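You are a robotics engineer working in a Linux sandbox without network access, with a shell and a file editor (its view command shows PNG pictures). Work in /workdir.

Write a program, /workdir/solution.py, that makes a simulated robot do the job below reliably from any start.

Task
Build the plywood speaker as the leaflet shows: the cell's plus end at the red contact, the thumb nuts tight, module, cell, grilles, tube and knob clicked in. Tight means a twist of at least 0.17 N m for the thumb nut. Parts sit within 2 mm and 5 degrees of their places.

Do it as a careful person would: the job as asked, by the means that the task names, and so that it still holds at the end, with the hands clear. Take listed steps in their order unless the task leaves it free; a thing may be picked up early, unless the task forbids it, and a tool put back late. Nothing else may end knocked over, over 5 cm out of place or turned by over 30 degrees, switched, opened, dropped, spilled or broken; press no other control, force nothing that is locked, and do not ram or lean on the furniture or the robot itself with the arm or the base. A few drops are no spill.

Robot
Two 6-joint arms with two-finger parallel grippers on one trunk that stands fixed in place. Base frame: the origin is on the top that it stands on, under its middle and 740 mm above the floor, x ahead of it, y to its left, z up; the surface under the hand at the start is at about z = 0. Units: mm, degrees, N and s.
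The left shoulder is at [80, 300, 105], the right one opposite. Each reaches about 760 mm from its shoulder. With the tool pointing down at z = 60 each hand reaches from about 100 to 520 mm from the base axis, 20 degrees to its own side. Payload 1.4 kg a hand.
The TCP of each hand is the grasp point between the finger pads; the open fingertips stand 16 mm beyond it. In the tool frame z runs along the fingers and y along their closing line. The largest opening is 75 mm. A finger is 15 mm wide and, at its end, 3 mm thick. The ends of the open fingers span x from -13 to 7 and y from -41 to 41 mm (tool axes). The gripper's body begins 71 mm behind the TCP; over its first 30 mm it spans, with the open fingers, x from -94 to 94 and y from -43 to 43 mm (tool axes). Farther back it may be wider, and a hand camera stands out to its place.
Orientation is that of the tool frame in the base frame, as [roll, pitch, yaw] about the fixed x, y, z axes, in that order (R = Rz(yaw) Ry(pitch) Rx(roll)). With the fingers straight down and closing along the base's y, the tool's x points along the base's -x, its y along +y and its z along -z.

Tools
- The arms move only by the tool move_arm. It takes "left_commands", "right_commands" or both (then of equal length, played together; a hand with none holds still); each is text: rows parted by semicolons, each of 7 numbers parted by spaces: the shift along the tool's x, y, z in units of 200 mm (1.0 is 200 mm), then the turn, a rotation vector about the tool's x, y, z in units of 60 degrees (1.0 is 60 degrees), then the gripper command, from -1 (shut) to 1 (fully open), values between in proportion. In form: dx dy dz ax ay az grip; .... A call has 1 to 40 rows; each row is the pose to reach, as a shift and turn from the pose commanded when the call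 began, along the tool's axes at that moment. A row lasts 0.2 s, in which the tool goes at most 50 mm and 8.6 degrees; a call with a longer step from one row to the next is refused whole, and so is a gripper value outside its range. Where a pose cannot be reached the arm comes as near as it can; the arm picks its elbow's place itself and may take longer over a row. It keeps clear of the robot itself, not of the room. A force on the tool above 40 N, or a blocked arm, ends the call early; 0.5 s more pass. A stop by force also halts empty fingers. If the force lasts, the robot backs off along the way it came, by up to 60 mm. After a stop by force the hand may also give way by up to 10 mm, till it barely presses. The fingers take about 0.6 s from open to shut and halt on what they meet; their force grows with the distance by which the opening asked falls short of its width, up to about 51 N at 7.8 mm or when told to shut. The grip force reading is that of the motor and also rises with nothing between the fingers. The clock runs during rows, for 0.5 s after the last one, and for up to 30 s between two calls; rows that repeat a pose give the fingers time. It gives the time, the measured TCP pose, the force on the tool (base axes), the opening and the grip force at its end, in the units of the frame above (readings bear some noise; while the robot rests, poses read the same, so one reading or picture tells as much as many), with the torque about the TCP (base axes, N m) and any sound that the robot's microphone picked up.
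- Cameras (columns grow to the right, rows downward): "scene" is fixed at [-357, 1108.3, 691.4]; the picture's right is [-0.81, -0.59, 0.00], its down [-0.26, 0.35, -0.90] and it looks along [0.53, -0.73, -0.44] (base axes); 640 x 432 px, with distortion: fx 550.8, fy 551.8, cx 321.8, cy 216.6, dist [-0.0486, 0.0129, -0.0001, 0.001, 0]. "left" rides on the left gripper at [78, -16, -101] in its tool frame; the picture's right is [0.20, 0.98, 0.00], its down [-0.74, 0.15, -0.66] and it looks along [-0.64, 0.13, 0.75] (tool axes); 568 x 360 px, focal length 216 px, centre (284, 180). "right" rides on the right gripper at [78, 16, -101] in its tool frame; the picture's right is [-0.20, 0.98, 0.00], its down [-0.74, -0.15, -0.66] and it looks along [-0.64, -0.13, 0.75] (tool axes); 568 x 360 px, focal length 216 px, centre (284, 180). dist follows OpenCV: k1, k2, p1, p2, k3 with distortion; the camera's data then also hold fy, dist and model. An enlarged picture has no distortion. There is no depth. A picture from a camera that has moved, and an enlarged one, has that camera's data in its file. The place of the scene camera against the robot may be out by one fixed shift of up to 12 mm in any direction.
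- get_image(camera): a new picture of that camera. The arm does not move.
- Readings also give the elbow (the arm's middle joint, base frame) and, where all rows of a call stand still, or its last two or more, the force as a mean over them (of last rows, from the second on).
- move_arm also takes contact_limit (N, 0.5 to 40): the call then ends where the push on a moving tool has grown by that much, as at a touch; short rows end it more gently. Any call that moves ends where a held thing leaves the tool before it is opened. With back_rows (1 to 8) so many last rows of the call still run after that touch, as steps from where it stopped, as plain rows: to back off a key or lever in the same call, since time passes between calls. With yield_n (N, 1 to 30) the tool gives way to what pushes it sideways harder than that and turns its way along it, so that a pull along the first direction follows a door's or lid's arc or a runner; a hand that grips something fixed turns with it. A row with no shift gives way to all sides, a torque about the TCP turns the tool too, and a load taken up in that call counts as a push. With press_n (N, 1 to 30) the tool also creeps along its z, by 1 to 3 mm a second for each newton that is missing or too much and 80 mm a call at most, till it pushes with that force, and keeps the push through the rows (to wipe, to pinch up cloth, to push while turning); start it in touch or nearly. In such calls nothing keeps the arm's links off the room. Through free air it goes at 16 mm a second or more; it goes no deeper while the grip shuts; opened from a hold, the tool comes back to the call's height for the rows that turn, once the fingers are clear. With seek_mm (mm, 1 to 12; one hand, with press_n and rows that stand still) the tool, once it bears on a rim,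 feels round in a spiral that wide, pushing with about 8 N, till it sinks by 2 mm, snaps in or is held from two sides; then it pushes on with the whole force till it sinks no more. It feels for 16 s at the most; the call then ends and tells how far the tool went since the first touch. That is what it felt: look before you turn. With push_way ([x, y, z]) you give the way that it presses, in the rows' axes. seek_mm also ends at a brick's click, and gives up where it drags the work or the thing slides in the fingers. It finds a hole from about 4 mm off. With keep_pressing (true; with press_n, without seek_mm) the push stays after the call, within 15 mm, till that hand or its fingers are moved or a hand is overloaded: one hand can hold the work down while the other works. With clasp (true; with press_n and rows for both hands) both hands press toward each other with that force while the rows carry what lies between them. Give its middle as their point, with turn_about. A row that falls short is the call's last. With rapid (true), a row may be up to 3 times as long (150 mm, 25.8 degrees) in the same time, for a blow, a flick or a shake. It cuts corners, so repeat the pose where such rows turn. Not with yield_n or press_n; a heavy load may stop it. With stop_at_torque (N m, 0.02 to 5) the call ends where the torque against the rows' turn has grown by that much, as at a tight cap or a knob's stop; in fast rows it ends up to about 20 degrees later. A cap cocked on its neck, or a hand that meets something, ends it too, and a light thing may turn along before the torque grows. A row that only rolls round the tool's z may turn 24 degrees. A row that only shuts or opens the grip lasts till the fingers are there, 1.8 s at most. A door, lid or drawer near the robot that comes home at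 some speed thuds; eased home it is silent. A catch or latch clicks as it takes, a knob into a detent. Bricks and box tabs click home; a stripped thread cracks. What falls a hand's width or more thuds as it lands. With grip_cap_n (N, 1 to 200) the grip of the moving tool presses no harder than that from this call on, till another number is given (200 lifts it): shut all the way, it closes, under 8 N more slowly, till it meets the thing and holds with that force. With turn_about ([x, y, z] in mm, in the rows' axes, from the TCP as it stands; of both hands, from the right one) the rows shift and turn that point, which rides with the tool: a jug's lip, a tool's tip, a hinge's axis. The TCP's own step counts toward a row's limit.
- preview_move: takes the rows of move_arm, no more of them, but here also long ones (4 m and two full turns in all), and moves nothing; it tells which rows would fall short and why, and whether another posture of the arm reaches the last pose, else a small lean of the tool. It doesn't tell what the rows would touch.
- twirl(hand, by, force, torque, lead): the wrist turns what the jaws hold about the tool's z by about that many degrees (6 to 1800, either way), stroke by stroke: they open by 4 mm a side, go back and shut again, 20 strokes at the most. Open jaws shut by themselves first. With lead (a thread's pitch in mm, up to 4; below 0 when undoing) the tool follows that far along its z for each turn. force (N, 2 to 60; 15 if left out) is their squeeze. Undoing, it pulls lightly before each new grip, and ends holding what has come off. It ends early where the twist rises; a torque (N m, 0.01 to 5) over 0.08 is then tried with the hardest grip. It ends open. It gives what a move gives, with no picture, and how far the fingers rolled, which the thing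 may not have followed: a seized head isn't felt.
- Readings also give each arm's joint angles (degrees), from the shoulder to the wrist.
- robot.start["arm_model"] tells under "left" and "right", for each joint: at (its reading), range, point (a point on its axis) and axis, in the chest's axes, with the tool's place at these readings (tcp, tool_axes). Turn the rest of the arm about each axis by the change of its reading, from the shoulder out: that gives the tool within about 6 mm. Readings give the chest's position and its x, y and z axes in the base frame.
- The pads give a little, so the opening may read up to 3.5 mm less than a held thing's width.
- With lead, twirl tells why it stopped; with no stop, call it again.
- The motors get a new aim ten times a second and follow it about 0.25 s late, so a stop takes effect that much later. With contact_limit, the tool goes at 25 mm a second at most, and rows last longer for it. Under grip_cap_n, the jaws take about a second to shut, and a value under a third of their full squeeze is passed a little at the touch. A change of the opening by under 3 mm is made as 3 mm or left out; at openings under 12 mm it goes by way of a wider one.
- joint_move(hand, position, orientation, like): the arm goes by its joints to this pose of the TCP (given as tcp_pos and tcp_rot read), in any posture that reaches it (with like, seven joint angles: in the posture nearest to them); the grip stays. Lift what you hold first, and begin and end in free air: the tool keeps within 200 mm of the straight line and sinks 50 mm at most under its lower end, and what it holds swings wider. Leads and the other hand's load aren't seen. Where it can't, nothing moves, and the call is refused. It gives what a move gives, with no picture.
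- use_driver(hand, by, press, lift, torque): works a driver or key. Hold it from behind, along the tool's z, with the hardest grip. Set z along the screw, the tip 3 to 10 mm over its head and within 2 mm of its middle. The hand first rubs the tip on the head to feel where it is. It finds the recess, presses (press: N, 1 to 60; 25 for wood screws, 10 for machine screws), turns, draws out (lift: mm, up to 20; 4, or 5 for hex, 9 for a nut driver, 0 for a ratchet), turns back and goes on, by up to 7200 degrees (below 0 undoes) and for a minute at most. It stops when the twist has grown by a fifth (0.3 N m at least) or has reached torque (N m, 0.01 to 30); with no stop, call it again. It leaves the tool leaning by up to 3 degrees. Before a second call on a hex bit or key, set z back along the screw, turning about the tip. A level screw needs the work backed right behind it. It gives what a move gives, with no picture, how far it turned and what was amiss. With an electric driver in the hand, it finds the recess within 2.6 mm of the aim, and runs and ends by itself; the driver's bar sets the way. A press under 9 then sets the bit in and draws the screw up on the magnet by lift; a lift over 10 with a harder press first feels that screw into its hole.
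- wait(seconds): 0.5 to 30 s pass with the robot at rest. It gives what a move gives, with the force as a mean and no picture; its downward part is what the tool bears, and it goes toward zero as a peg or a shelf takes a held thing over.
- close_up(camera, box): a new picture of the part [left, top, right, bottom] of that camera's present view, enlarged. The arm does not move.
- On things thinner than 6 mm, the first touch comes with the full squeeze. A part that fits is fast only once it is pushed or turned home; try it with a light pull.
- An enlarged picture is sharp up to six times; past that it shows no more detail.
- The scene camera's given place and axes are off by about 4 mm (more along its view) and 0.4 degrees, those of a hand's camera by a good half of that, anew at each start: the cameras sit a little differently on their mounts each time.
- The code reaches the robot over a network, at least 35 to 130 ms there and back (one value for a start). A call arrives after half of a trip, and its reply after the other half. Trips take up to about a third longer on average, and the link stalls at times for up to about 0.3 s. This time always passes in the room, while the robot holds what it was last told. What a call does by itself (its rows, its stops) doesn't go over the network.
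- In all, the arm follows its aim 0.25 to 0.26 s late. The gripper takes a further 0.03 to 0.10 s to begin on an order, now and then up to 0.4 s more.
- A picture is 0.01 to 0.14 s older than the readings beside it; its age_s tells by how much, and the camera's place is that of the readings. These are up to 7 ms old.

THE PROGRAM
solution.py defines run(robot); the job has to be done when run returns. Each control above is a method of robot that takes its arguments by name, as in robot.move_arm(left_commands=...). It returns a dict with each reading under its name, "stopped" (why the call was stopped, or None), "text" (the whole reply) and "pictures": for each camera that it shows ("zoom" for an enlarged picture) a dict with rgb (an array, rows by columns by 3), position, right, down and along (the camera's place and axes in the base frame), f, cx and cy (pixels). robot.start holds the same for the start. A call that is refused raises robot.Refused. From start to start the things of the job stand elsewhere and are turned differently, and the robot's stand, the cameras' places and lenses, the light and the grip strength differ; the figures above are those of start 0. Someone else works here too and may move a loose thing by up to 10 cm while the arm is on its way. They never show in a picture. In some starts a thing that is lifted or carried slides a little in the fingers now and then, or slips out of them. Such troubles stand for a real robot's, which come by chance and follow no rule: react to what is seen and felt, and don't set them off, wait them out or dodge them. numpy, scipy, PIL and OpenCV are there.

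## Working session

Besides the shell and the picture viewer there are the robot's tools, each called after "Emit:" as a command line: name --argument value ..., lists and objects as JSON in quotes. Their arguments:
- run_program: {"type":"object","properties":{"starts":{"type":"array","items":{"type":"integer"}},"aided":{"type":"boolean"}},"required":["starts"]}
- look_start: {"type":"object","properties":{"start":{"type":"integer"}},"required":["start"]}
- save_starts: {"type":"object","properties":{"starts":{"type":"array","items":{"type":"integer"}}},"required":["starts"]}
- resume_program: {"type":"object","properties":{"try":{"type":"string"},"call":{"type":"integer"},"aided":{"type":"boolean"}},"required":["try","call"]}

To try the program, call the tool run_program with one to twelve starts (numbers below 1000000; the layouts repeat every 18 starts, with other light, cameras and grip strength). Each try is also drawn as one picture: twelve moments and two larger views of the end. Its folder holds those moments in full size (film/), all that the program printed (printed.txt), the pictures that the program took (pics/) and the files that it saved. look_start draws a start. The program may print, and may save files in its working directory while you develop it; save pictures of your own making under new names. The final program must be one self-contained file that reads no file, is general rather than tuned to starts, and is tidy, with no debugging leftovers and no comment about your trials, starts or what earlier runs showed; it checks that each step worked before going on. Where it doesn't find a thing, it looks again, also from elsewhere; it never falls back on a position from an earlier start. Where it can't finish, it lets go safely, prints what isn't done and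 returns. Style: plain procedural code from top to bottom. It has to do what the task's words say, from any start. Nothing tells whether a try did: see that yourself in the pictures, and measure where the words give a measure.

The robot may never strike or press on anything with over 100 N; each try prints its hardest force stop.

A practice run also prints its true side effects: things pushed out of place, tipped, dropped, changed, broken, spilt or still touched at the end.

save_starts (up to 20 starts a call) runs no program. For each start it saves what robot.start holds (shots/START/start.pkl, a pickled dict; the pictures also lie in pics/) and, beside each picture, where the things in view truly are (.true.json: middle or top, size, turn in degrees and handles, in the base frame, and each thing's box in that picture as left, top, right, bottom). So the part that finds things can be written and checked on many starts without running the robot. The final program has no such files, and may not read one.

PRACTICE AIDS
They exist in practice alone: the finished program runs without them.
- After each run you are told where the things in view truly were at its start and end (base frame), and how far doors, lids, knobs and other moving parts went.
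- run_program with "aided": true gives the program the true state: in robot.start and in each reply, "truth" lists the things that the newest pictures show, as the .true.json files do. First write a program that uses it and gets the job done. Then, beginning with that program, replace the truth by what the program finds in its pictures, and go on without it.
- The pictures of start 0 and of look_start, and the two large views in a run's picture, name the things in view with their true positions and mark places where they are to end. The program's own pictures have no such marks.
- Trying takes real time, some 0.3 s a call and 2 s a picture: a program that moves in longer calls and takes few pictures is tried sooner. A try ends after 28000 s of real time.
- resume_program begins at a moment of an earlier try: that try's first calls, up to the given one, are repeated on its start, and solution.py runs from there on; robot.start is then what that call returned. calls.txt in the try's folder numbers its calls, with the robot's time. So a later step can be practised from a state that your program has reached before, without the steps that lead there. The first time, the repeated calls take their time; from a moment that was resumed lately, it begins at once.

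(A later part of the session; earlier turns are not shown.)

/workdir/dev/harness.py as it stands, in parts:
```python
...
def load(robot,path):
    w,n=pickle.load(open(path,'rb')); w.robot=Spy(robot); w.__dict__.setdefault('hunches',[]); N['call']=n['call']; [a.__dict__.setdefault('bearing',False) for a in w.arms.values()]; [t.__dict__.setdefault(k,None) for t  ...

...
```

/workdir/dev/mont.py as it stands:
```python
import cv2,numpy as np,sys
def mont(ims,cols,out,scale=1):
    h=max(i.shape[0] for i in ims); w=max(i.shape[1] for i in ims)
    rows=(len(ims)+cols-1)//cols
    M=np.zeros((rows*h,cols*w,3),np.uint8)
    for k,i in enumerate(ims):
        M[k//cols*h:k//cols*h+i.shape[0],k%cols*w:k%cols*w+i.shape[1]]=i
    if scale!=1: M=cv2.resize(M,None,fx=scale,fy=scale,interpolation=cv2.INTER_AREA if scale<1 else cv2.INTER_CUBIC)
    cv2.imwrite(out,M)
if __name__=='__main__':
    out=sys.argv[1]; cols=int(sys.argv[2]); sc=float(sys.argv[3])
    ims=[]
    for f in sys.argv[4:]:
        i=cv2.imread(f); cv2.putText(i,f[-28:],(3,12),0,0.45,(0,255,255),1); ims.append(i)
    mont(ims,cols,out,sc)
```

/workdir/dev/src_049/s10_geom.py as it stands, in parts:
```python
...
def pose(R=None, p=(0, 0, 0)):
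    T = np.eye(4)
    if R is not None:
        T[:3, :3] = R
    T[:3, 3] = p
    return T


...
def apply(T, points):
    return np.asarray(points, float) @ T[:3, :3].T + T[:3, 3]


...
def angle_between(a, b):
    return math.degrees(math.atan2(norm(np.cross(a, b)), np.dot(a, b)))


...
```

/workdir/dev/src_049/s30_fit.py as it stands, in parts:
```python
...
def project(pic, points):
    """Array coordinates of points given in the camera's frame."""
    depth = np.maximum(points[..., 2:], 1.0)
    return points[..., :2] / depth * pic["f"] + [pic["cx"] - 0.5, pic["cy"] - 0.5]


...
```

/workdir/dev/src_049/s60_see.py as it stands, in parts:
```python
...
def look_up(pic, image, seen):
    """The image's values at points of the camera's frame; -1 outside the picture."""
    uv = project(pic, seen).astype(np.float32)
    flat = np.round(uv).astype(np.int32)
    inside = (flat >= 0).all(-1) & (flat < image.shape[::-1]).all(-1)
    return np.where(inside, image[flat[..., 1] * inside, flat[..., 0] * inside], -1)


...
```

```bash
cd /workdir; awk -F'[][]' '$2>=640 && $2<=790' runs/049_start115/log.txt | grep -v "fit#.* \(board\|speaker\)" | cut -c1-170 | awk 'NR<=48 || NR>NR-1' | head -150
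```

```text
[641] push (18.0) (234.9 -116.6 92.4) F (0.8 0.5 14.4) clicks 2
[652] tighten 0.37 0.08/0.14 0.16/0.16 0.22/0.22 0.20/0.25 0.25/0.26 0.27/0.31 0.30/0.30 0.28/0.34 0.36/0.41 0.39/0.41 cab (238.2 3.4 70.6) -91.0
[654] open_to 34 gap 34.2 force 0
[657] FINAL nut (0.09 0.23 0.03)(0.3 -0.1 0.0)
[657] SAVED 07 call 657 t 900.4
[657] ===== nut t=900 wall 2626
[657] PLAN nut (242 -302 26) right cost 0.1 lean 0 stop None t=900
[658] travel left (239.8 369.4 161.0) q (-19 -6 103 87 91 -9) miss (0.1 -0.2 -0.1 0.1 0.1 0.1)
[659] travel right (243.2 -302.7 63.0) q (1 -10 127 59 90 -3) miss (-0.2 -0.9 -0.1 -0.2 0.0 -0.2)
[661] fit#386 nut z3.6 e0.07 c0.00 n7 s4.2 d (18.2 9.0 2.1) (0.3 -0.9 -0.0)
[661] fit#387 nut z3.6 e0.08 c0.00 n6 s3.4 d (5.7 6.4 0.2) (0.0 -0.0 -0.0)
[661] PRINT trouble: the nut is not where it was
[664]  travel right (211.3 -302.6 142.0) q (1 -31 122 71 90 -3) miss (-0.1 -0.5 -0.1 0.0 -0.3 -0.1)
[670]  fit#392 nut z3.6 e0.64 c0.92 n90 s1.9 d (0.8 0.7 -0.5) (-2.6 4.7 -3.9)
[670]  best_rest tilt 82 -> 0
[670]  fit#393 nut z3.6 e0.75 c0.98 n100 s1.3 d (0.8 0.3 -1.0) (-0.1 -0.2 0.0)
[670]  fit#394 nut z3.6 e0.74 c0.99 n101 s1.6 d (-1.0 -0.3 -0.1) (-0.1 -0.1 -0.0)
[671] FOUND nut (256.7 -234.4 26.1) tilt 0 merit 0.74
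[671] PLAN nut (257 -234 26) right cost 0.1 lean 0 stop None t=913
[672] travel right (253.0 -236.4 57.4) q (20 -3 123 58 89 -4) miss (-0.2 0.4 0.5 0.1 -0.4 -0.4)
[674] fit#399 nut z3.6 e0.75 c0.97 n98 s1.7 d (3.1 1.0 -2.2) (0.1 -0.4 0.0)
[674] best_rest tilt 0 -> 0
[674] fit#400 nut z3.6 e0.75 c0.97 n98 s0.7 d (0.5 0.1 -0.8) (-0.1 -0.0 -0.0)
[674] fit#401 nut z3.6 e0.74 c0.97 n97 s2.4 d (-2.0 -0.4 -0.3) (0.0 -0.1 0.0)
[675] settle True tol 1.5 (0.4 -0.2 0.4) (-0.3 0.2 -0.1)
[677] fit#404 nut z3.6 e0.76 c0.96 n100 s1.8 d (1.1 0.2 -2.0) (0.2 -0.2 0.0)
[677] best_rest tilt 0 -> 0
[677] fit#405 nut z3.6 e0.76 c0.96 n100 s0.8 d (0.6 0.1 -1.0) (-0.0 -0.0 -0.0)
[677] fit#406 nut z3.6 e0.76 c0.96 n99 s2.8 d (-2.2 -0.3 -0.3) (0.1 -0.1 -0.0)
[680] settle True tol 0.8 (0.5 0.2 0.1) (-0.1 -0.2 0.2)
[681] open_to 0 gap 20.8 force 54
[683]  fit#407 nut z3.6 e0.76 c0.80 n69 s3.4 d (-0.5 0.6 -0.5) (-0.1 0.2 -0.0)
[683]  fit#408 nut z3.6 e0.77 c0.80 n70 s2.2 d (1.3 0.9 1.1) (-0.1 0.1 -0.0)
[683] held (-1.0 0.4 8.1) z (-0.006 0.000 -1.000) gap 20.8
[684] travel right (194.2 -117.8 119.5) q (54 -1 106 72 89 2) miss (-0.0 0.4 0.0 -0.2 -0.5 0.1)
[686]   fit#412 nut z3.5 e0.66 c0.89 n61 s0.4 d (-0.0 0.1 -0.0) (0.0 -0.1 -0.0)
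[686]   fit#413 nut z3.5 e0.66 c0.89 n61 s1.5 d (0.2 0.2 3.7) (0.1 -0.2 -0.0)
[686]   fit#414 nut z3.5 e0.65 c0.89 n58 s0.9 d (0.1 -0.1 -0.6) (3.9 -3.6 -0.0)
[686]  held (-1.1 0.5 8.1) z (-0.004 0.002 -1.000) gap 20.8
[686] watch (-2.38 -1.58 20.64)(-0.5 0.2 0.0)
[690] settle True tol 0.45 (-0.2 0.1 0.3) (-0.2 0.4 1.1)
[692]   fit#418 nut z3.5 e0.64 c0.94 n59 s0.5 d (-0.0 0.1 -0.1) (-0.2 0.0 -0.0)
[692]   fit#419 nut z3.5 e0.64 c0.94 n59 s1.5 d (0.2 0.3 3.5) (-0.3 0.1 -0.0)
[692]   fit#420 nut z3.5 e0.65 c0.94 n60 s0.4 d (0.3 0.4 -0.7) (-0.5 -0.2 -0.0)
[692]  held (-1.1 0.5 8.1) z (-0.008 0.002 -1.000) gap 20.8
[692] watch (0.28 -0.05 12.67)(-0.1 0.2 1.1)
[693]  dip 5.0 (194.8 -120.3 106.5) (-0.2 -1.6 -1.5)
[694]  sink (1.5) (194.8 -120.5 100.6) F (1.7 2.1 1.0) clicks 2
[697]    fit#424 nut z3.5 e0.69 c0.97 n64 s0.7 d (-0.0 0.1 -0.1) (-0.3 0.2 -0.0)
[697]    fit#425 nut z3.5 e0.69 c0.97 n64 s1.5 d (0.2 0.3 3.5) (-0.4 0.3 -0.0)
[697]    fit#426 nut z3.5 e0.70 c0.97 n64 s0.3 d (0.3 0.3 -0.6) (-0.5 0.2 0.0)
[697]   held (-1.0 0.5 8.2) z (-0.012 0.001 -1.000) gap 20.8
[697]  watch (0.56 -0.81 1.87)(-0.6 -0.5 -0.0)
[697] lower_in True
[699] open_to 40 gap 39.7 force 0
[702] fit#430 nut z3.6 e0.77 c1.00 n102 s3.4 d (-2.1 -1.5 -5.4) (-0.3 0.4 -0.0)
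[702] fit#431 nut z3.6 e0.77 c1.00 n101 s1.6 d (-0.2 -0.0 -3.9) (-0.0 0.2 -0.0)
[703] travel right (240.4 -370.3 160.3) q (-17 -8 104 82 91 -11) miss (0.2 0.1 -0.1 0.0 0.3 0.2)
[704] travel left (241.9 125.1 115.5) q (38 6 101 76 90 22) miss (-0.4 0.2 0.0 -0.2 -0.0 -0.4)
[706] settle True tol 1.5 (0.1 -0.7 1.0) (-0.1 -0.2 0.1)
[707] dip 5 (240.6 123.3 93.1) (-2.5 0.3 2.9)
[708] push (18.0) (241.5 123.0 92.5) F (-1.0 1.7 15.4) clicks 2
[709] travel right (192.5 -117.9 123.8) q (56 -1 105 73 89 -8) miss (0.2 -0.3 0.3 0.0 -0.4 0.2)
[711] fit#437 nut z3.6 e0.74 c1.00 n98 s0.3 d (-0.0 -0.1 0.4) (0.4 -0.0 0.0)
[711] fit#438 nut z3.6 e0.74 c1.00 n97 s0.6 d (-0.1 0.1 -0.3) (0.2 0.1 0.0)
[713]  open_to 42 gap 42.6 force 0
[716]  fit#442 nut z3.6 e0.62 c0.73 n82 s0.7 d (0.9 0.0 -0.6) (-0.7 0.2 -0.0)
[716]  fit#443 nut z3.6 e0.61 c0.73 n80 s1.3 d (0.3 0.3 -0.7) (-0.2 0.2 -0.0)
[722]  settle False tol 0.7 (1.2 -2.4 2.7) (-0.5 -0.6 -0.1)
[722]  TRACE goal (65 -12 123 67 89 -103) (0.2 -0.1 -0.5 1.0 1.1 0.2) (-0.0 -0.2 -0.4 0.8 0.8 0.2) (-0.1 -0.2 -0.3 0.7 0.8 0.2) (0.0 -0.2 -0.4 0.8 0.8 0.1) (-0.0 -0.2 -0.
[723]  open_to 0 gap 20.5 force 54
[723] regrip nut (122.7 -39.7 15.0) q6 -102 wall 2826 hold (-1 1 16) t 999
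[725]  open_to 42 gap 41.6 force 0
[728]  fit#447 nut z3.6 e0.60 c0.80 n78 s0.7 d (-0.2 -0.8 0.6) (-0.4 0.2 -0.0)
[728]  fit#448 nut z3.6 e0.61 c0.80 n79 s1.2 d (-0.1 -0.4 -0.2) (-0.2 -0.0 -0.0)
[740]  settle False tol 0.7 (-0.1 1.9 2.5) (-0.8 0.5 -5.5)
[740]  TRACE goal (66 -12 123 67 89 -102) (0.4 -0.3 -0.3 1.3 1.4 0.3) (0.4 0.1 -0.5 1.3 1.0 0.9) (0.4 0.4 -0.8 1.4 0.9 1.6) (0.5 0.8 -1.1 1.6 0.8 2.4) (0.1 1.2 -1.5 1.8 0
[741]  open_to 0 gap 20.5 force 54
[741] regrip nut (123.3 -40.1 15.4) q6 -96 wall 2946 hold (-1 -0 16) t 1026
[743]  open_to 42 gap 42.2 force 0
[746]  fit#452 nut z3.6 e0.62 c0.88 n82 s0.6 d (0.5 -0.6 0.0) (-0.2 0.5 -0.0)
[746]  fit#453 nut z3.6 e0.62 c0.88 n82 s1.8 d (-0.1 -0.5 -0.9) (-0.2 0.3 -0.0)
[756]  settle False tol 0.7 (-0.8 -2.2 2.9) (0.0 -0.3 -0.5)
[756]  TRACE goal (66 -11 122 66 89 -96) (0.2 1.2 -1.8 2.7 0.6 0.2) (-0.1 -0.7 -0.1 0.8 -0.0 -0.0) (0.1 -0.3 -0.4 1.1 0.1 0.1) (-0.0 0.4 -1.0 1.6 0.1 0.8) (-0.0 1.1 -1.7 
[757]  open_to 0 gap 20.8 force 54
[757] regrip nut (123.5 -40.1 14.5) q6 -96 wall 3055 hold (-1 2 17) t 1055
[759]  open_to 42 gap 41.6 force 0
[762]  fit#457 nut z3.6 e0.60 c0.77 n77 s1.1 d (1.0 -0.2 1.0) (-0.2 0.4 -0.0)
[762]  fit#458 nut z3.6 e0.60 c0.77 n76 s2.1 d (0.2 -0.5 -1.2) (-0.2 0.3 -0.0)
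[767]  settle False tol 0.7 (-7.4 27.2 5.7) (6.6 2.0 1.6)
[767]  TRACE goal (65 -12 123 67 89 -98) (2.1 -0.6 -1.2 -4.5 -3.3 2.5) (1.5 -0.2 -1.5 -3.4 -4.5 -0.2) (1.4 -0.2 -1.5 -3.4 -4.5 -0.2) (1.4 -0.2 -1.5 -3.5 -4.4 -0.1) (1.1 -
[768]  open_to 0 gap 0.0 force 28
[768] PRINT trouble: the fingers missed the nut
[773] travel right (237.4 -374.6 157.3) q (-18 -6 104 83 92 -12) miss (-0.7 1.2 -0.1 0.6 0.9 -0.7)
[774] travel left (241.2 122.6 116.0) q (38 6 101 77 89 22) miss (-0.2 -0.1 0.3 -0.1 -0.2 0.0)
[776] settle True tol 1.5 (0.2 0.3 -0.1) (-0.2 -0.1 0.1)
[777] dip 5 (241.7 123.0 93.4) (-1.5 1.2 3.1)
[778] push (18.0) (242.8 122.9 92.7) F (-1.7 -0.3 16.2) clicks 2
[778] PRINT trouble: no hand reaches the nut
[781] travel left (240.8 123.7 115.1) q (38 6 101 77 89 22) miss (-0.2 0.2 0.2 0.0 -0.1 -0.1)
[783] settle True tol 1.5 (0.0 0.8 -0.1) (-0.0 0.0 0.2)
[784] dip 5 (241.3 124.1 93.4) (-1.9 0.9 3.0)
[785] push (18.0) (242.2 123.5 92.5) F (-1.5 0.8 15.9) clicks 2
[785] PRINT trouble: no hand reaches the nut
[788] travel left (241.8 122.9 117.0) q (38 6 100 77 89 22) miss (-0.1 0.3 -0.4 0.3 -0.1 -0.1)
[790] settle True tol 1.5 (0.4 -0.2 0.3) (-0.3 -0.2 0.1)
```

```bash
cd /workdir; cat dev/dm.py; python3 dev/dm.py 049_start115 3 0.9 392 404 407 424 430 437; grep "regrip nut" runs/049_start115/log.txt | head -8
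```

```text
import sys,glob,cv2; from mont import mont
# dm.py RUN COLS SCALE n n n
d=sorted(glob.glob('/workdir/runs/'+sys.argv[1]+'*'))[-1]; sc=float(sys.argv[3])
mont([cv2.resize(cv2.imread(glob.glob(d+'/dbg/%03d_*.jpg'%int(n))[0]),None,fx=sc,fy=sc,interpolation=cv2.INTER_AREA) for n in sys.argv[4:]],int(sys.argv[2]),'/workdir/v/a.png')
[408] regrip nut (-122.8 -39.8 24.6) q6 103 wall 1315 hold (-1 -0 16) t 492
[415] regrip nut (-122.8 -39.8 24.1) q6 103 wall 1356 hold (-1 -1 16) t 504
[422] regrip nut (-122.8 -39.8 23.4) q6 105 wall 1396 hold (0 -1 17) t 516
[429] regrip nut (-122.8 -39.9 23.2) q6 100 wall 1432 hold (-0 -0 17) t 528
[437] regrip nut (-122.8 -39.9 22.6) q6 100 wall 1472 hold (1 0 17) t 541
[447] regrip nut (-122.8 -39.9 22.2) q6 100 wall 1520 hold (-1 1 18) t 556
[454] regrip nut (-122.8 -39.9 21.7) q6 101 wall 1562 hold (0 1 17) t 569
[462] regrip nut (-122.8 -39.9 21.3) q6 100 wall 1623 hold (-0 -0 18) t 587
```

View /workdir/v/a.png

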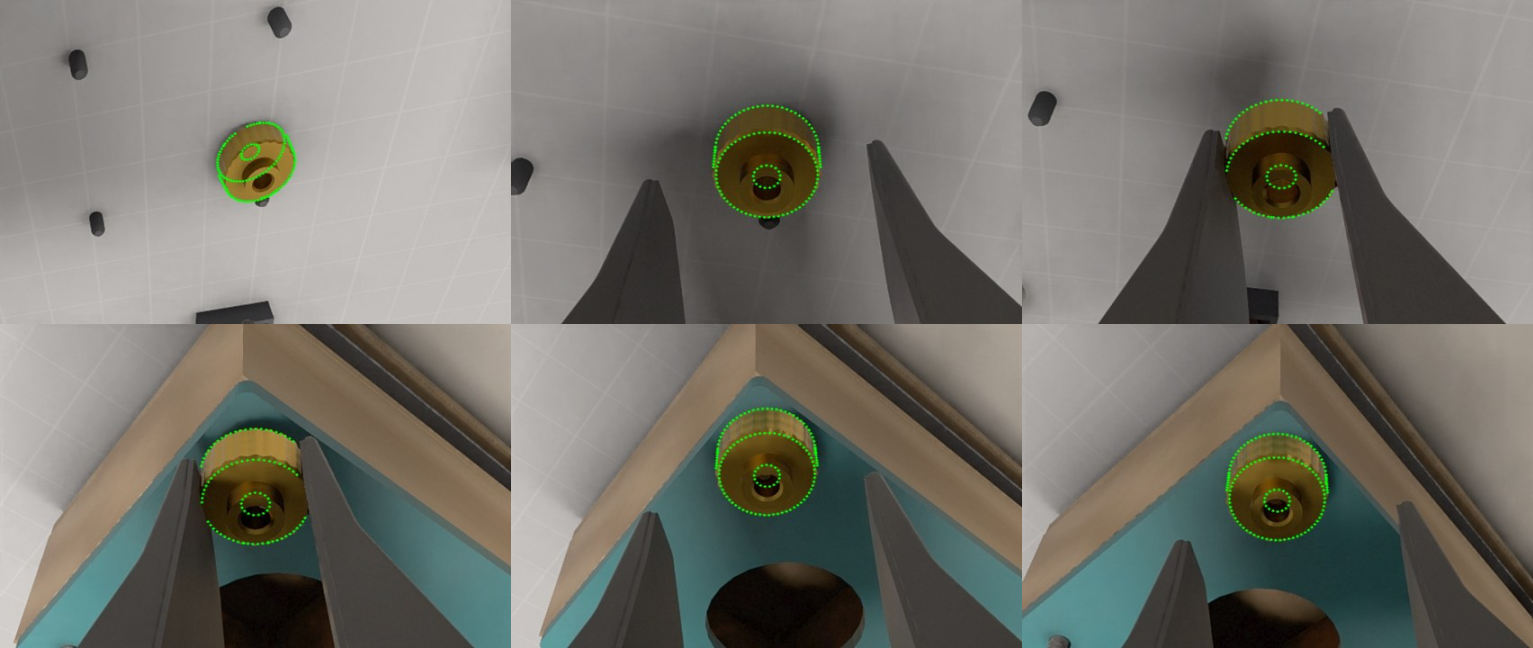

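```bash
cd /workdir; sed -n '/^def nut_shape/,/^def [a-z_]*(/p' src/s40_shapes.py | head -30; sed -n 76,86p src/s45_colours.py; cat src/s78_search.py; sed -n '/^def visible_edges/,/^def fit(/p' src/s30_fit.py
```

```text
    "nut": (4, 0, [(0, 15)]),
    "partition": (2, 180, [(0, 45.7)]),
    "driver": (2, 0, [(0, 34), (69, 26)]),
    "grille": (2, 0, [(0, 10), (LEANING, 18.5)]),
    "knob": (1, 0, [(0, 16.5)]),
}
FALLEN = {"module": [(0, 2), (16, 4.7)], "tube": [(81, 16), (180, 0)], "nut": [(49, 14.4), (90, 10.8), (180, 0)],
          "panel": [(0, 5)], "partition": [(90, 2), (76, 13)], "driver": [(180, 0)], "grille": [(180, 0)],
          "knob": [(90, 11), (180, 0)]}
ROUND = [kind for kind in KINDS if KINDS[kind][1] == 0]

# ---------------------------------------------------------------- looking for what is missing

def view_towards(w, point, tried):
    """A view of a point from the handiest posture that is unlike those tried, or None."""
    ways, solids = [], obstacles(w)
    for hand, arm in w.arms.items():
        ahead = shift(*-apply(arm.mount, [0, -95, 225]))
        poses = np.array([tool(point, yaw, tilt) @ ahead for yaw in range(0, 360, 20) for tilt in (-12, 0, 15, 30, 45)])
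        ways.append((*best_pose(arm, solids, poses, 75, 0, [q for other, q in tried if other == hand]), hand))
    _, T, hand = min(ways, key=lambda way: way[0])
    if T is None:
        return None
    if w.arms[hand].held is None:
        w.arms[hand].grip = 1.0
    reach(w, hand, joints_for(w.arms[hand], T))
    tried.append((hand, w.arms[hand].q))
    look(w, hand)
    return take_view(w, hand)


def search_spots(w, near):
    """Points to look at: round the given one first, then all over the table."""
    board = w.marks["board"].pose
    wide = sorted(apply(board, [(x, y, 0) for x in (-150, 0, 150) for y in (-400, -200, 0, 200, 400)]),
                  key=lambda spot: norm(spot[:2] - near[:2]))
    return [np.r_[near[:2] + offset, 11] for offset in ((0, 0), (70, 0), (-70, 0), (0, 80), (0, -80))] + wide


def may_lie_there(w, thing):
    """Whether a sighting stands clear of the table, the arms' feet and all else that is known to be there."""
    middle, lowest = middle_of(w, thing), corners_of(thing, pose_of(w, thing))[:, 2].min()
    on_foot = (np.abs(np.abs(middle[:2]) - shoulder("left")[:2]) < [37, 95]).all()
    return lowest > -5 and not on_foot and clearances(obstacles(w), shift(*middle)[None], np.zeros((1, 3)))[0] > 0


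def find_small(w, kind, near):
    """Look for a thing of this kind till one is found that is not yet known."""
    tried = []
    for spot in search_spots(w, near):
        view = view_towards(w, spot, tried)
        sightings = find_in(w, view.pics[1:], kind, rests_of(kind)) if view else []
        sightings = [thing for thing in sightings if thing.merit > -0.2 and not overlaps(w, thing) and may_lie_there(w, thing)][:4]
        if view and w.task and w.task.kind == kind and len(tried) < 3:
            sightings.append(new_thing(kind, "cabinet", shift(z=w.task.proud) @ w.task.seat))
        for thing in sightings:
            thing.home = near
            thing.merit = sight(w, view.hand, thing, 3)
            thing.merit *= sum(norm(middle_of(w, thing) - place) < 10 for place in w.mirages) < 3
        best = max(sightings, key=lambda thing: thing.merit, default=None)
        if best and best.merit > (0.66 if kind == "partition" else 0.5):
            w.things.append(best)
            return best
    raise Trouble(f"a {kind} is not to be found")


def find_large(w, name):
    """Look for the cabinet or the panel after it has been moved."""
    thing, tried, views = w.marks[name], [], []
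    for spot in search_spots(w, thing.pose[:3, 3])[:8]:
        loosen(w, name, [3, 3, 1, 0.5, 0.5, 2])
        views += filter(None, [view_towards(w, spot, tried)])
        if views and name in look(w, views[-1].hand):
            return
        if len(views) > 1:
            T = scan_large(w, [view.pics[0] for view in views], thing.kind)
            thing.pose = T if T[:3, 0] @ thing.pose[:3, 0] > 0 else T @ TURN_ROUND
            loosen(w, name, [12, 12, 8, 3, 3, 5], forget=True)
            if name in look(w, views[-1].hand):
                replay(w, views)
                if turned_round(w, [pic for view in views for pic in view.pics[1:]], name) > 20:
                    turn_round(w, name)
                return
    raise Trouble(f"the {name} is not to be found")


def find_again(w, thing):
    """Find a thing that has been moved, has fallen or was never where it seemed to be."""
    for name, mark in w.marks.items():
        if mark is thing:
            find_large(w, name)
            return
    w.things = [other for other in w.things if other is not thing]
    w.mirages.append(middle_of(w, thing))
    found = find_small(w, thing.kind, w.mirages[-1] if thing.home is None else thing.home)
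    if norm(middle_of(w, found) - w.mirages[-1]) < 10:
        found.shunned = thing.shunned
def visible_edges(pic, shape, T, blockers=(), border=4):
    """Edge samples of the shape at pose T (camera frame) that the picture should show."""
    eye = inv(T)[:3, 3]
    points, tangents = [shape["points"]], [shape["tangents"]]
    for x, y, z0, r0, z1, r1, step in shape["rounds"]:
        reach = (r0 + (r1 - r0) / (z1 - z0) * (eye[2] - z0)) / max(math.hypot(eye[0] - x, eye[1] - y), 1e-6)
        for side in (-1, 1) if abs(reach) < 1 else ():
            a = math.atan2(eye[1] - y, eye[0] - x) + side * math.acos(reach)
            ends = np.array([[x + r * math.cos(a), y + r * math.sin(a), z] for z, r in ((z0, r0), (z1, r1))])
            n = max(1, int(abs(z1 - z0) / step))
            points.append(ends[0] + np.outer((np.arange(n) + 0.5) / n, ends[1] - ends[0]))
            tangents.append(np.tile((ends[1] - ends[0]) / norm(ends[1] - ends[0]), (n, 1)))
    points, tangents = np.vstack(points), np.vstack(tangents)
    seen = apply(T, points)
    uv = project(pic, seen)
    height, width = pic["rgb"].shape[:2]
    keep = (seen[:, 2] > 20) & (uv > border).all(1) & (uv < [width - 1 - border, height - 1 - border]).all(1)
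    keep[keep] = ~hidden(shape["solids"], eye, points[keep], -0.12)
    for other, U, margin in blockers:
        keep[keep] = ~hidden(other["solids"], inv(U)[:3, 3], apply(inv(U), seen[keep]), margin)
    return points[keep], tangents[keep]


def linearise(pic, T, points, tangents):
    """Picture places, picture normals and the places' derivatives by a small motion of the shape."""
    R, seen = T[:3, :3], apply(T, points)
    uv = project(pic, seen)
    along = project(pic, seen + 0.05 * tangents @ R.T) - uv
    normals = along[:, ::-1] * [-1, 1] / np.maximum(norm(along, axis=1, keepdims=True), 1e-9)
    lens = np.zeros((len(points), 2, 3))
    lens[:, 0, 0] = lens[:, 1, 1] = 1
    lens[:, :, 2] = -seen[:, :2] / seen[:, 2:]
    by_shift = (lens * (pic["f"] / seen[:, 2, None, None])) @ R
    by_turn = np.cross(points[:, None, :], by_shift) * (np.pi / 180)
    return uv, normals, np.concatenate([by_shift, by_turn], axis=2)


def tones(pic):
    """Brightness and two colour channels in which an edge's step hardly depends on the light."""
    if "tones" not in pic:
        rgb = cv2.GaussianBlur(pic["rgb"].astype(np.float32), (0, 0), 0.8)
        mix = np.array([[0.3, 0.5, 0.2], [0.9, -0.9, 0], [0.35, 0.35, -0.7]], np.float32)
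        pic["tones"] = (np.sqrt(rgb + 6) / 5) @ mix.T
    return pic["tones"]


def edge_distances(pic):
    """For eight directions, each pixel's distance in quarter pixels from the nearest edge that faces that way."""
    if "distances" not in pic:
        smooth = cv2.GaussianBlur(tones(pic), (0, 0), 0.7)
        gx, gy = cv2.Sobel(smooth, cv2.CV_32F, 1, 0) / 8, cv2.Sobel(smooth, cv2.CV_32F, 0, 1) / 8
        xx, yy, xy = (gx * gx).sum(2), (gy * gy).sum(2), (gx * gy).sum(2)
        angle, size = 0.5 * np.arctan2(2 * xy, xx - yy), np.sqrt(xx + yy)
        level = max(0.016, 3.0 * float(np.median(size))) * 2000
        edges = cv2.Canny((2000 * size * np.cos(angle)).astype(np.int16), (2000 * size * np.sin(angle)).astype(np.int16),
                          level, 1.6 * level, L2gradient=True) > 0
        way = angle[edges] * 8 / np.pi
        maps = []
        for k in range(8):
            free = np.ones(edges.shape, np.uint8)
            free[edges] = np.abs(wrap(way - k, 8)) > 0.95
            maps.append(cv2.convertScaleAbs(cv2.distanceTransform(free, cv2.DIST_L2, 3).clip(0, 63), alpha=4))
        pic["distances"] = np.array(maps)
    return pic["distances"]


def edge_offsets(pic, uv, normals, reach):
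    """Along each normal, the offsets and weights of the edges within reach."""
    steps = np.arange(-reach - 2, reach + 3, dtype=np.float32)
    grid = uv[:, None] + steps[None, :, None] * normals[:, None]
    profile = 0
    for side in (-2.4, -1.2, 0, 1.2, 2.4):
        at = (grid + side * (normals[:, ::-1] * [-1, 1])[:, None]).astype(np.float32)
        profile = profile + cv2.remap(tones(pic), at, None, cv2.INTER_LINEAR, borderMode=cv2.BORDER_REPLICATE) / 5
    size = norm(profile[:, 2:] - profile[:, :-2], axis=2) / 2
    left, mid, right = size[:, :-2], size[:, 1:-1], size[:, 2:]
    peak = (mid > left) & (mid >= right)
    offsets = steps[2:-2] + np.where(peak, 0.5 * (right - left) / np.maximum(2 * mid - left - right, 1e-9), 0)
    return offsets, peak * mid ** 3 / (mid ** 3 + 0.022 ** 3)


def refine(pic, shape, T, guess, weight, blockers, widths=(2.5, 1.5, 1.0, 0.8)):
    """Pull pose T onto the picture's edges, held to the guess by the given information matrix."""
    result = {"T": T, "share": 0.0, "count": 0.0, "info": np.zeros((6, 6))}
    for n, width in enumerate(widths):
        if n % 2 == 0:
            points, tangents = visible_edges(pic, shape, T, blockers)
            if len(points) < 6:
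                return result
        uv, normals, motion = linearise(pic, T, points, tangents)
        rows = np.einsum("ni,nij->nj", normals, motion)
        offsets, strength = edge_offsets(pic, uv, normals, int(3 * width + 2))
        off, step = to_vector(inv(guess) @ T), np.zeros(6)
        for _ in range(4):
            match = strength * np.exp(-0.5 * ((offsets - (rows @ step)[:, None]) / width) ** 2)
            match /= match.sum(1, keepdims=True) + 0.15
            info = (rows.T * match.sum(1)) @ rows / width ** 2
            step = np.linalg.solve(info + weight, rows.T @ (match * offsets).sum(1) / width ** 2 - weight @ off)
        T = T @ from_vector(step)
    found = (strength * np.exp(-0.5 * ((offsets - (rows @ step)[:, None]) / 1.0) ** 2)).max(1)
    return {"T": T, "share": float(found.mean()), "count": float(found.sum()), "info": info}


def search(pic, shape, guess, spread, blockers, keep=4):
    """The most promising poses among random ones around the guess (covariance spread)."""
    points, tangents = visible_edges(pic, shape, guess, blockers)
    if len(points) < 6:
        return []
    random = np.random.default_rng(1)
    chosen = random.permutation(len(points))[:160]
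    points, tangents = points[chosen], tangents[chosen]
    uv, normals, motion = linearise(pic, guess, points, tangents)
    maps = edge_distances(pic)
    way = np.round(np.arctan2(normals[:, 1], normals[:, 0]) * 8 / np.pi).astype(int) % 8
    root = np.linalg.cholesky(spread)
    flat = motion.reshape(-1, 6) @ root
    gains, axes = np.linalg.eigh(flat.T @ flat / len(points))
    gains = np.sqrt(np.maximum(gains, 1e-9))
    if gains.max() < 1.5:
        return []

    def scores(trials, width):
        moves = trials @ (root @ axes).T
        turns = Rotation.from_rotvec(moves[:, 3:], degrees=True).as_matrix()
        turns = (guess[:3, :3] @ turns).transpose(0, 2, 1).astype(np.float32)
        at = project(pic, points.astype(np.float32) @ turns + apply(guess, moves[:, :3])[:, None].astype(np.float32))
        u = np.clip(at[..., 0] + 0.5, 0, maps.shape[2] - 1).astype(int)
        v = np.clip(at[..., 1] + 0.5, 0, maps.shape[1] - 1).astype(int)
        return (1 / (1 + (maps[way, v, u] / np.float32(4 * width)) ** 2)).mean(1) - 0.002 * (trials ** 2).sum(1)

    width = max(gains.max() / 4, 1.5)
    trials = random.normal(size=(3000, 6)) * 1.15
    while True:
        ranked = trials[np.argsort(-scores(trials, width))]
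        best = []
        for trial in ranked[:400]:
            if sum(norm((trial - b) * gains) < 2.5 * width for b in best) < 2 and len(best) < 30:
                best.append(trial)
        best = np.array(best)
        if width <= 1.2:
            break
        jitter = random.normal(size=(30, len(best), 6)) * np.minimum(0.5, 0.6 * width / gains)
        trials = np.vstack([best, (best + jitter).reshape(-1, 6)])
        width = max(width * 0.75, 1.2)
    distinct = []
    for trial in best:
        if all(norm((trial - d) * gains) > 3 for d in distinct):
            distinct.append(trial)
    return [guess @ from_vector(root @ axes @ trial) for trial in distinct[:keep]]


def fit(pic, shape, guess, spread, blockers=(), firmness=1):
```

```bash
cd /workdir; cat src/s40_shapes.py | sed -n '1,92p;115,151p'; sed -n '1,/^def visible_edges/p' src/s30_fit.py
```

```text
# ---------------------------------------------------------------- the parts' shapes

def cabinet_shape(closed):
    """Origin in the middle of the rim; +x points to the red contact, +y to the cell's side."""
    s = new_shape()
    add_rectangle(s, -135, 135, -52, 52, 0, 3)
    add_rectangle(s, -135, 135, -52, 52, -52, 8)
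    for a, b in CORNERS:
        add_line(s, (135 * a, 52 * b, -52), (135 * a, 52 * b, 0), 4)
        add_round(s, 5 * closed, 2.45, 13, 2.45, 123 * a, 40 * b)
    if closed:
        add_box(s, (-135, 135), (-52, 52), (-52, 5), edges=False)
        add_round(s, 5, 3, 16.5, 3, 0, -24, 1)
        add_panel_face(s, 5)
        return s
    add_box(s, (-135, 135), (-52, 52), (-52, -45.8), edges=False)
    add_box(s, (-12.8, 12.8), (-16, -10), (-45.7, -22.3), edges=False)
    add_rectangle(s, -12.8, 12.8, -16, -10, -22.3, 2)
    for a in (-1, 1):
        add_box(s, (-135, 135), (46 * a, 52 * a), (-52, 0), edges=False)
        add_box(s, (129 * a, 135 * a), (-52, 52), (-52, 0), edges=False)
        for z, step in ((0, 3), (-45.7, 8)):
            add_line(s, (-116, 46 * a, z), (116, 46 * a, z), step)
            add_line(s, (129 * a, -33, z), (129 * a, 33, z), step)
        add_box(s, (34.4 * a, 36.5 * a), (12, 32), (-45.7, -26), edges=False)
        add_rectangle(s, 34.4 * a, 36.5 * a, 12, 32, -26, 2)
        for y in (12, 32):
            add_line(s, (35.4 * a, y, -45.7), (35.4 * a, y, -26), 3)
        add_circle(s, 19 * a, -34, -22, 3.5)
    for a, b in CORNERS:
        add_box(s, (117 * a, 129 * a), (34 * b, 46 * b), (-45.7, -0.2), edges=False)
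        for end in ((117 * a, 46 * b, -0.2), (129 * a, 34 * b, -0.2), (117 * a, 34 * b, -45.7)):
            add_line(s, (117 * a, 34 * b, -0.2), end, 3)
        add_box(s, (38 * a, 50 * a), (41.6 * b, 46 * b), (-45.7, -1.2), edges=False)
        for x0, x1 in ((37.5, 39.7), (48.3, 50.5)):
            add_rectangle(s, x0 * a, x1 * a, 41.4 * b, 46 * b, -1, 2)
    return s


def add_panel_face(s, z):
    for a in (-1, 1):
        add_line(s, (-131, 52 * a, z), (131, 52 * a, z))
        add_line(s, (135 * a, -48, z), (135 * a, 48, z))
        add_circle(s, 84 * a, 0, z, 22.4)
    add_circle(s, 0, 22, z, 11.3)
    add_circle(s, 0, -24, z, 4.1, 1.5)


def panel_shape():
    s = new_shape()
    add_box(s, (-135, 135), (-52, 52), (-5, 0), edges=False)
    add_panel_face(s, 0)
    add_rectangle(s, -135, 135, -52, 52, -5, 5)
    for a, b in CORNERS:
        add_circle(s, 123 * a, 40 * b, 0, 2.75, 1.2)
    return s


def turned_shape(outline, circles, step):
    """A round part from its outline and its circles, both as (z, radius), with the origin in its top."""
    s = new_shape()
    for upper, lower in zip(outline, outline[1:]):
        if upper[0] != lower[0]:
            add_round(s, *lower, *upper, step=step)
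    for z, radius in circles:
        add_circle(s, 0, 0, z, radius, step)
    return s


def module_shape():
    """Origin in the top of the circuit board, under the shaft."""
    s = new_shape()
    add_box(s, (-24, 24), (-16, 16), (-1.6, 0), edges=False)
    for a in (-1, 1):
        add_line(s, (-22, 16 * a, 0), (22, 16 * a, 0), 1)
        add_line(s, (24 * a, -14, 0), (24 * a, 14, 0), 1)
        add_circle(s, 19 * a, -10, 0, 1.9, 0.8)
    add_box(s, (-6.4, 6.4), (-6.4, 6.4), (0, 12), step=1.5)
    add_round(s, 12, 3, 37, 3, step=1.5)
    add_box(s, (-21.7, -10.7), (4.4, 14.3), (0, 8.8), step=2)
    for x, y, radius, z in ((13.8, 8.9, 3.3, 12.1), (19, 0, 2.7, 8.5)):
        add_round(s, 0, radius, z, radius, x, y)
        add_circle(s, x, y, z, radius, 1.2)
    return s


def partition_shape():
    s = new_shape()
    add_box(s, (-1.93, 1.93), (-45.2, 45.2), (-45.7, 0), step=2)
    return s


def fingers_shape(gap):
    """The fingers, and the rail that they run on, in the tool's frame."""
    s = new_shape()
    for side in (-1, 1):
        inner, outer, back = (np.array(line) * [1, side, 1] + [0, side * gap / 2, 0] for line in FINGER_LINES)
        for line in (inner, outer, back):
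            add_line(s, line[0], line[1], 1.5)
            add_line(s, line[1], line[2], 2)
        add_line(s, inner[0], outer[0], 0.6)
        add_line(s, inner[0], back[0], 1.5)
        add_solid(s, [line[k] for line in (inner, outer, back) for k in (0, 1)])
        add_solid(s, [line[k] for line in (inner, outer, back) for k in (1, 2)] + [back[2] + [-49, 0, -23]])
    add_box(s, (-98, 14), (-62, 62), (-90, -48), edges=False)
    return s


CORNERS = ((-1, -1), (-1, 1), (1, -1), (1, 1))
FINGER_LINES = (((7, 0, 16), (7, 0.27, 0), (7.7, 3.16, -50)),
                ((7, 2.87, 16), (7, 7.66, -11.1), (7.7, 20.8, -44)),
                ((-4.5, 0, 16), (-22.9, 0.27, -6), (-49, 3.16, -27)))
SHAPES = {
    "board": board_shape(),
    "cabinet": cabinet_shape(False),
    "speaker": cabinet_shape(True),
    "panel": panel_shape(),
    "module": module_shape(),
    "partition": partition_shape(),
    "cell": turned_shape([(30.5, 9.1), (-32.3, 9.1)], [(30.5, 9.1), (14, 9.1), (-32.3, 9.1)], 1.0),
    "nut": turned_shape([(0, 10.3), (-0.8, 11), (-9.3, 11), (-9.3, 6), (-15, 6)],
                        [(0, 10.3), (0, 2.75), (-9.3, 11), (-15, 6), (-15, 2.75)], 1.0),
    "driver": turned_shape([(0, 25.9), (-5.9, 25.9), (-5.9, 21), (-22, 16), (-34, 16)],
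                           [(0, 25.9), (-5.9, 25.9), (0, 22.3), (-0.4, 18.9), (-22, 16), (-34, 16)], 2.0),
    "grille": turned_shape([(0, 29.5), (-10, 29.5)],
                           [(0, 29.5), (0, 29.45), (-9.7, 29.5), (0, 26.6), (0, 22.4), (0, 15.2), (0, 9.6)], 2.0),
    "tube": turned_shape([(0, 15), (-7, 15), (-7, 11.2), (-30, 11.2)], [(0, 15), (-7, 15), (0, 8.9)], 1.0),
    "knob": turned_shape([(0, 9.5), (-1.5, 11), (-16.5, 11)], [(0, 9.5), (-1.5, 11), (-16.5, 11)], 1.0),
}
# ---------------------------------------------------------------- shapes and their fit to pictures

def new_shape():
    """A shape is a set of edge samples, of round bodies, of convex solids and of coloured patches."""
    return {"points": np.zeros((0, 3)), "tangents": np.zeros((0, 3)), "rounds": [], "solids": [], "corners": [],
            "patches": []}


def add_samples(shape, points, tangents):
    shape["points"] = np.vstack([shape["points"], points])
    shape["tangents"] = np.vstack([shape["tangents"], tangents])


def add_line(shape, a, b, step=3.0):
    a, b = np.array(a, float), np.array(b, float)
    n = max(1, int(norm(b - a) / step))
    add_samples(shape, a + np.outer((np.arange(n) + 0.5) / n, b - a), np.tile((b - a) / norm(b - a), (n, 1)))


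def add_rectangle(shape, x0, x1, y0, y1, z, step=3.0):
    corners = [(x0, y0, z), (x1, y0, z), (x1, y1, z), (x0, y1, z)]
    for k in range(4):
        add_line(shape, corners[k - 1], corners[k], step)


def add_circle(shape, x, y, z, radius, step=2.0):
    a = np.linspace(0, 2 * np.pi, max(8, int(2 * np.pi * radius / step)), endpoint=False)
    add_samples(shape, np.c_[x + radius * np.cos(a), y + radius * np.sin(a), z + 0 * a],
                np.c_[-np.sin(a), np.cos(a), 0 * a])


def add_solid(shape, corners):
    planes = np.unique(np.round(ConvexHull(corners).equations, 5), axis=0)
    shape["solids"].append(planes)
    shape["corners"].append(np.array(corners, float))


def add_box(shape, xs, ys, zs, edges=True, step=3.0):
    add_solid(shape, [(x, y, z) for x in xs for y in ys for z in zs])
    if edges:
        for z in zs:
            add_rectangle(shape, *xs, *ys, z, step)
        for x in xs:
            for y in ys:
                add_line(shape, (x, y, zs[0]), (x, y, zs[1]), step)


def add_round(shape, z0, r0, z1, r1, x=0.0, y=0.0, step=2.0, outline=True):
    """A cylinder or cone about a vertical axis, seen by its outline."""
    a = np.linspace(0, 2 * np.pi, 20, endpoint=False)
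    add_solid(shape, np.vstack([np.c_[x + r * np.cos(a), y + r * np.sin(a), z + 0 * a]
                                for z, r in ((z0, r0), (z1, r1))]))
    if outline:
        shape["rounds"].append((x, y, z0, r0, z1, r1, step))


def hidden(solids, eye, points, margin):
    """Which points lie behind or inside one of the solids, each grown by margin."""
    if not solids:
        return np.zeros(len(points), bool)
    planes = np.vstack(solids)
    starts = np.cumsum([0] + [len(s) for s in solids[:-1]])
    at_eye = planes[:, :3] @ eye + planes[:, 3] - margin
    slope = (points - eye) @ planes[:, :3].T
    slope[np.abs(slope) < 1e-9] = 1e-9
    t = -at_eye / slope
    enter = np.maximum.reduceat(np.where(slope < 0, t, 0), starts, axis=1)
    leave = np.minimum.reduceat(np.where(slope > 0, t, 1), starts, axis=1)
    return (np.maximum(enter, 0) < np.minimum(leave, 1)).any(axis=1)


def project(pic, points):
    """Array coordinates of points given in the camera's frame."""
    depth = np.maximum(points[..., 2:], 1.0)
    return points[..., :2] / depth * pic["f"] + [pic["cx"] - 0.5, pic["cy"] - 0.5]


def visible_edges(pic, shape, T, blockers=(), border=4):
```

```bash
cd /workdir; grep -h "FOUND nut" runs/04[0-9]*/log.txt /dev/null -H | cut -c6-110; ls runs/04[0-9]*/dbg/*_nut.jpg | wc -l; cat dev/drop.py | head -50
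```

```text
040_start19/log.txt:[65] FOUND nut (139.0 -237.0 21.8) tilt 90 merit 0.79
040_start19/log.txt:[74] FOUND nut (135.2 -247.8 21.5) tilt 90 merit 0.61
041_start37/log.txt:[133] FOUND nut (141.9 -270.6 11.3) tilt 180 merit 0.72
041_start38/log.txt:[72] FOUND nut (194.9 -235.1 26.1) tilt 0 merit 0.62
041_start38/log.txt:[669] FOUND nut (147.6 -192.1 21.9) tilt 90 merit 0.60
041_start38/log.txt:[686] FOUND nut (143.9 -192.5 26.0) tilt 0 merit 0.78
041_start45/log.txt:[404] FOUND nut (321.1 -265.3 21.7) tilt 90 merit 0.64
041_start45/log.txt:[538] FOUND nut (313.9 -250.1 21.7) tilt 90 merit 0.64
041_start45/log.txt:[592] FOUND nut (309.8 -252.3 21.4) tilt 98 merit 0.57
041_start45/log.txt:[780] FOUND nut (326.9 -285.5 -0.6) tilt 177 merit 0.69
041_start45/log.txt:[879] FOUND nut (321.7 -288.3 0.0) tilt 180 merit 0.57
041_start45/log.txt:[985] FOUND nut (324.4 -280.8 8.4) tilt 89 merit 0.61
041_start45/log.txt:[1006] FOUND nut (317.2 -263.6 22.0) tilt 90 merit 0.58
041_start45/log.txt:[1114] FOUND nut (322.1 -288.3 0.3) tilt 176 merit 0.56
041_start46/log.txt:[157] FOUND nut (203.4 -136.6 26.0) tilt 0 merit 0.82
041_start48/log.txt:[70] FOUND nut (188.8 -217.3 26.2) tilt 0 merit 0.64
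042_start55/log.txt:[81] FOUND nut (505.6 -13.7 10.8) tilt 90 merit 0.51
042_start55/log.txt:[612] FOUND nut (143.1 -263.1 26.1) tilt 0 merit 0.74
042_start59/log.txt:[496] FOUND nut (228.4 -128.6 26.2) tilt 0 merit 0.73
042_start67/log.txt:[947] FOUND nut (269.4 -207.0 26.1) tilt 0 merit 0.82
042_start69/log.txt:[630] FOUND nut (181.0 -228.7 26.7) tilt 19 merit 0.72
042_start71/log.txt:[805] FOUND nut (265.9 -261.9 26.0) tilt 0 merit 0.75
042_start71/log.txt:[972] FOUND nut (156.9 -190.2 26.0) tilt 0 merit 0.80
043_start72/log.txt:[320] FOUND nut (321.3 -84.0 26.2) tilt 0 merit 0.70
043_start73/log.txt:[65] FOUND nut (174.1 -188.9 26.0) tilt 0 merit 0.73
043_start73/log.txt:[143] FOUND nut (143.1 -261.8 26.1) tilt 0 merit 0.69
043_start74/log.txt:[151] FOUND nut (146.0 -189.2 26.1) tilt 0 merit 0.80
046_start80/log.txt:[61] FOUND nut (172.9 -228.3 26.0) tilt 0 merit 0.77
047_start78/log.txt:[350] FOUND nut (222.9 -244.5 25.6) tilt 40 merit 0.81
047_start78/log.txt:[457] FOUND nut (268.2 -243.0 21.9) tilt 90 merit 0.77
047_start78/log.txt:[498] FOUND nut (298.5 -215.4 25.4) tilt 39 merit 0.86
047_start79/log.txt:[381] FOUND nut (270.2 -173.7 26.2) tilt 0 merit 0.89
047_start79/log.txt:[437] FOUND nut (267.4 -169.2 26.2) tilt 0 merit 0.87
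047_start79/log.txt:[530] FOUND nut (265.7 -198.4 21.9) tilt 90 merit 0.85
047_start80/log.txt:[63] FOUND nut (171.3 -229.2 26.0) tilt 0 merit 0.80
047_start82/log.txt:[343] FOUND nut (173.2 -134.3 21.8) tilt 90 merit 0.82
047_start82/log.txt:[416] FOUND nut (221.7 -151.1 26.0) tilt 0 merit 0.80
047_start84/log.txt:[364] FOUND nut (309.8 -133.0 26.1) tilt 0 merit 0.71
047_start84/log.txt:[429] FOUND nut (195.3 -163.5 26.1) tilt 0 merit 0.83
047_start85/log.txt:[312] FOUND nut (168.9 -134.6 24.9) tilt 40 merit 0.66
047_start85/log.txt:[379] FOUND nut (240.2 -156.7 21.8) tilt 90 merit 0.69
048_start80/log.txt:[61] FOUND nut (171.8 -229.7 26.0) tilt 0 merit 0.77
048_start97/log.txt:[61] FOUND nut (210.3 -219.5 26.1) tilt 0 merit 0.75
049_start115/log.txt:[671] FOUND nut (256.7 -234.4 26.1) tilt 0 merit 0.74
049_start90/log.txt:[471] FOUND nut (428.0 1.4 21.9) tilt 90 merit 0.77
4250
# practice hook: lets each part fall once early in its carry, to exercise the recovery
import harness, lib
from harness import *
class Skip(BaseException): pass
def drop_all(robot,kinds,jobs,state=None,cap=420):
    N['mute']=1; rng=np.random.default_rng(START); _take=lib.take; done=set(); jobs=list(jobs); keep=[]
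    for j in list_jobs():
        if j.kind in jobs: jobs.remove(j.kind); keep.append(j)
    lib.screw_down=lambda w,t:None
    def take(w,thing,plan):
        r=_take(w,thing,plan)
        if r and thing.kind in kinds and w.task and id(w.task) not in done:
            done.add(id(w.task)); h=plan.hand; arm=w.arms[h]; T=true_tool(arm)
            way=w.marks['cabinet'].pose[:2,3]-T[:2,3]; d=rng.uniform(0,1)
            U=pose(rz(rng.uniform(-20,20)*d)@rx(rng.uniform(-5,5))@ry(rng.uniform(-5,5))@T[:3,:3],T[:3,3]+[*(way/norm(way)*d*d*45),5+20*d])
            try: straight(w,h,U)
            except Trouble: pass
            log('DROP',thing.kind,f(pose_of(w,thing)[:3,3])); open_to(w,h,arm.gap+8); open_to(w,h,0); save(w,'drop_'+thing.kind)
            raise Trouble('dropped')
        return r
    lib.take=take; _call=lib.call
    def call(w,c,**k):
        if N['call']>N.get('limit',1e9): N['limit']=1e9; raise Skip()
        return _call(w,c,**k)
    lib.call=call; _inst=lib.install
    def install(w,t):
        if not hasattr(t,'began'): N['limit']=N['call']+cap
        _inst(w,t); N['limit']=1e9
    lib.install=install
    w=load(robot,state) if state else new_world(Spy(robot)); JOBS[:]=keep; failed=[]
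    while JOBS:
        try: lib.build(w,JOBS)
        except Skip: leave(w)
        if JOBS:
            k=JOBS.pop(0).kind; log('PRINT FAILED',k); failed.append(k); gone={'module':['knob'],'panel':list(KINDS),'driver':['grille']}.get(k,[])
            JOBS[:]=[j for j in JOBS if j.kind not in gone]
    log('END t=%.0f wall %.0f'%(w.reading['t'],time.time()-T0)); save(w,'end'); print('failed:',failed)
```

```bash
cd /workdir/dev; export OMP_NUM_THREADS=1; cat > t_flip.py <<'E'
# features that tell an upright nut from an upturned one
import sys
from lib import *
OUT=[]
for fn in sorted(glob.glob('/workdir/runs/04[0-9]*/dbg/*_nut.jpg')):
    p=fn[:-8]+'.pkl'
    try: d=pickle.load(open(p,'rb'))
    except Exception: continue
    if d['frame']!='board' and not (d['frame']=='cabinet' and '049_start115' in fn): continue
    pic=dict(d['pic'],rgb=cv2.imdecode(d['jpg'],1)); T=d['T']; up=(pic['camera']@T)[2,2]
    if abs(up)<0.9: continue
    if up<0: T=T@pose(rx(180),(0,0,-9.3))
    light=cv2.GaussianBlur(pic['rgb'].astype(np.float32).mean(2),(0,0),1.0)
    def ring(z,r): return look_up(pic,light,apply(T,[rz(a)@[r,0,z] for a in range(0,360,20)]))
    a,b,top=np.median(ring(0,1.5)),np.median(ring(5.7,1.5)),np.median(ring(0,8.3))
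    eye=inv(T)[:3,3]; uv=project(pic,T[:3,3])
    if min(a,b,top)<0: continue
    s=pic['f']/T[2,3]*17; crop=cv2.getRectSubPix(pic['rgb'],(int(2*s),int(2*s)),tuple(map(float,uv)))
    OUT.append((fn.split('/')[3]+'/'+fn.split('/')[-1][:3],up,a/top,b/top,top,angle_between(eye,[0,0,1]),cv2.resize(crop,(72,72))))
pickle.dump(OUT,open('/tmp/flip.pkl','wb')); print(len(OUT))
F=np.array([o[1:6] for o in OUT]); print(np.histogram(F[:,2]-F[:,1],np.arange(-1,1.01,.1))[0]); print(np.percentile(F[:,4],[0,5,50,95,100]))
order=np.argsort(F[:,2]-F[:,1]); ims=[]
for k in list(order[:60])+list(order[60::len(order)//20])[:20]:
    im=OUT[k][6][...,::-1].copy(); cv2.putText(im,'%.2f %.2f'%(F[k,1],F[k,2]),(0,10),0,.36,(0,0,255),1); cv2.putText(im,OUT[k][0][1:3]+'_'+OUT[k][0][9:],(0,69),0,.33,(255,0,0),1); ims.append(cv2.resize(im,None,fx=1.3,fy=1.3))
cv2.imwrite('/workdir/v/a.png',np.vstack([np.hstack(ims[i:i+16]) for i in range(0,80,16)]))
E
python3 t_flip.py
```

```text
803
[  0   0   2   9   7  10   5   4  11  12  69  42  60  49  77  73  62  56  97 108]
[ 4.1  17.77 33.75 49.06 68.01]Traceback (most recent call last):
  File "/workdir/dev/t_flip.py", line 25, in <module>
    cv2.imwrite('/workdir/v/a.png',np.vstack([np.hstack(ims[i:i+16]) for i in range(0,80,16)]))
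                                   ~~~~~~~~~^^^^^^^^^^^^^^^^^^^^^^^^^^^^^^^^^^^^^^^^^^^^^^^^^^
    return _nx.concatenate(arrs, 0, dtype=dtype, casting=casting)
           ~~~~~~~~~~~~~~~^^^^^^^^^^^^^^^^^^^^^^^^^^^^^^^^^^^^^^^
ValueError: all the input array dimensions except for the concatenation axis must match exactly, but along dimension 1, the array at index 0 has size 1504 and the array at index 4 has size 1410
```

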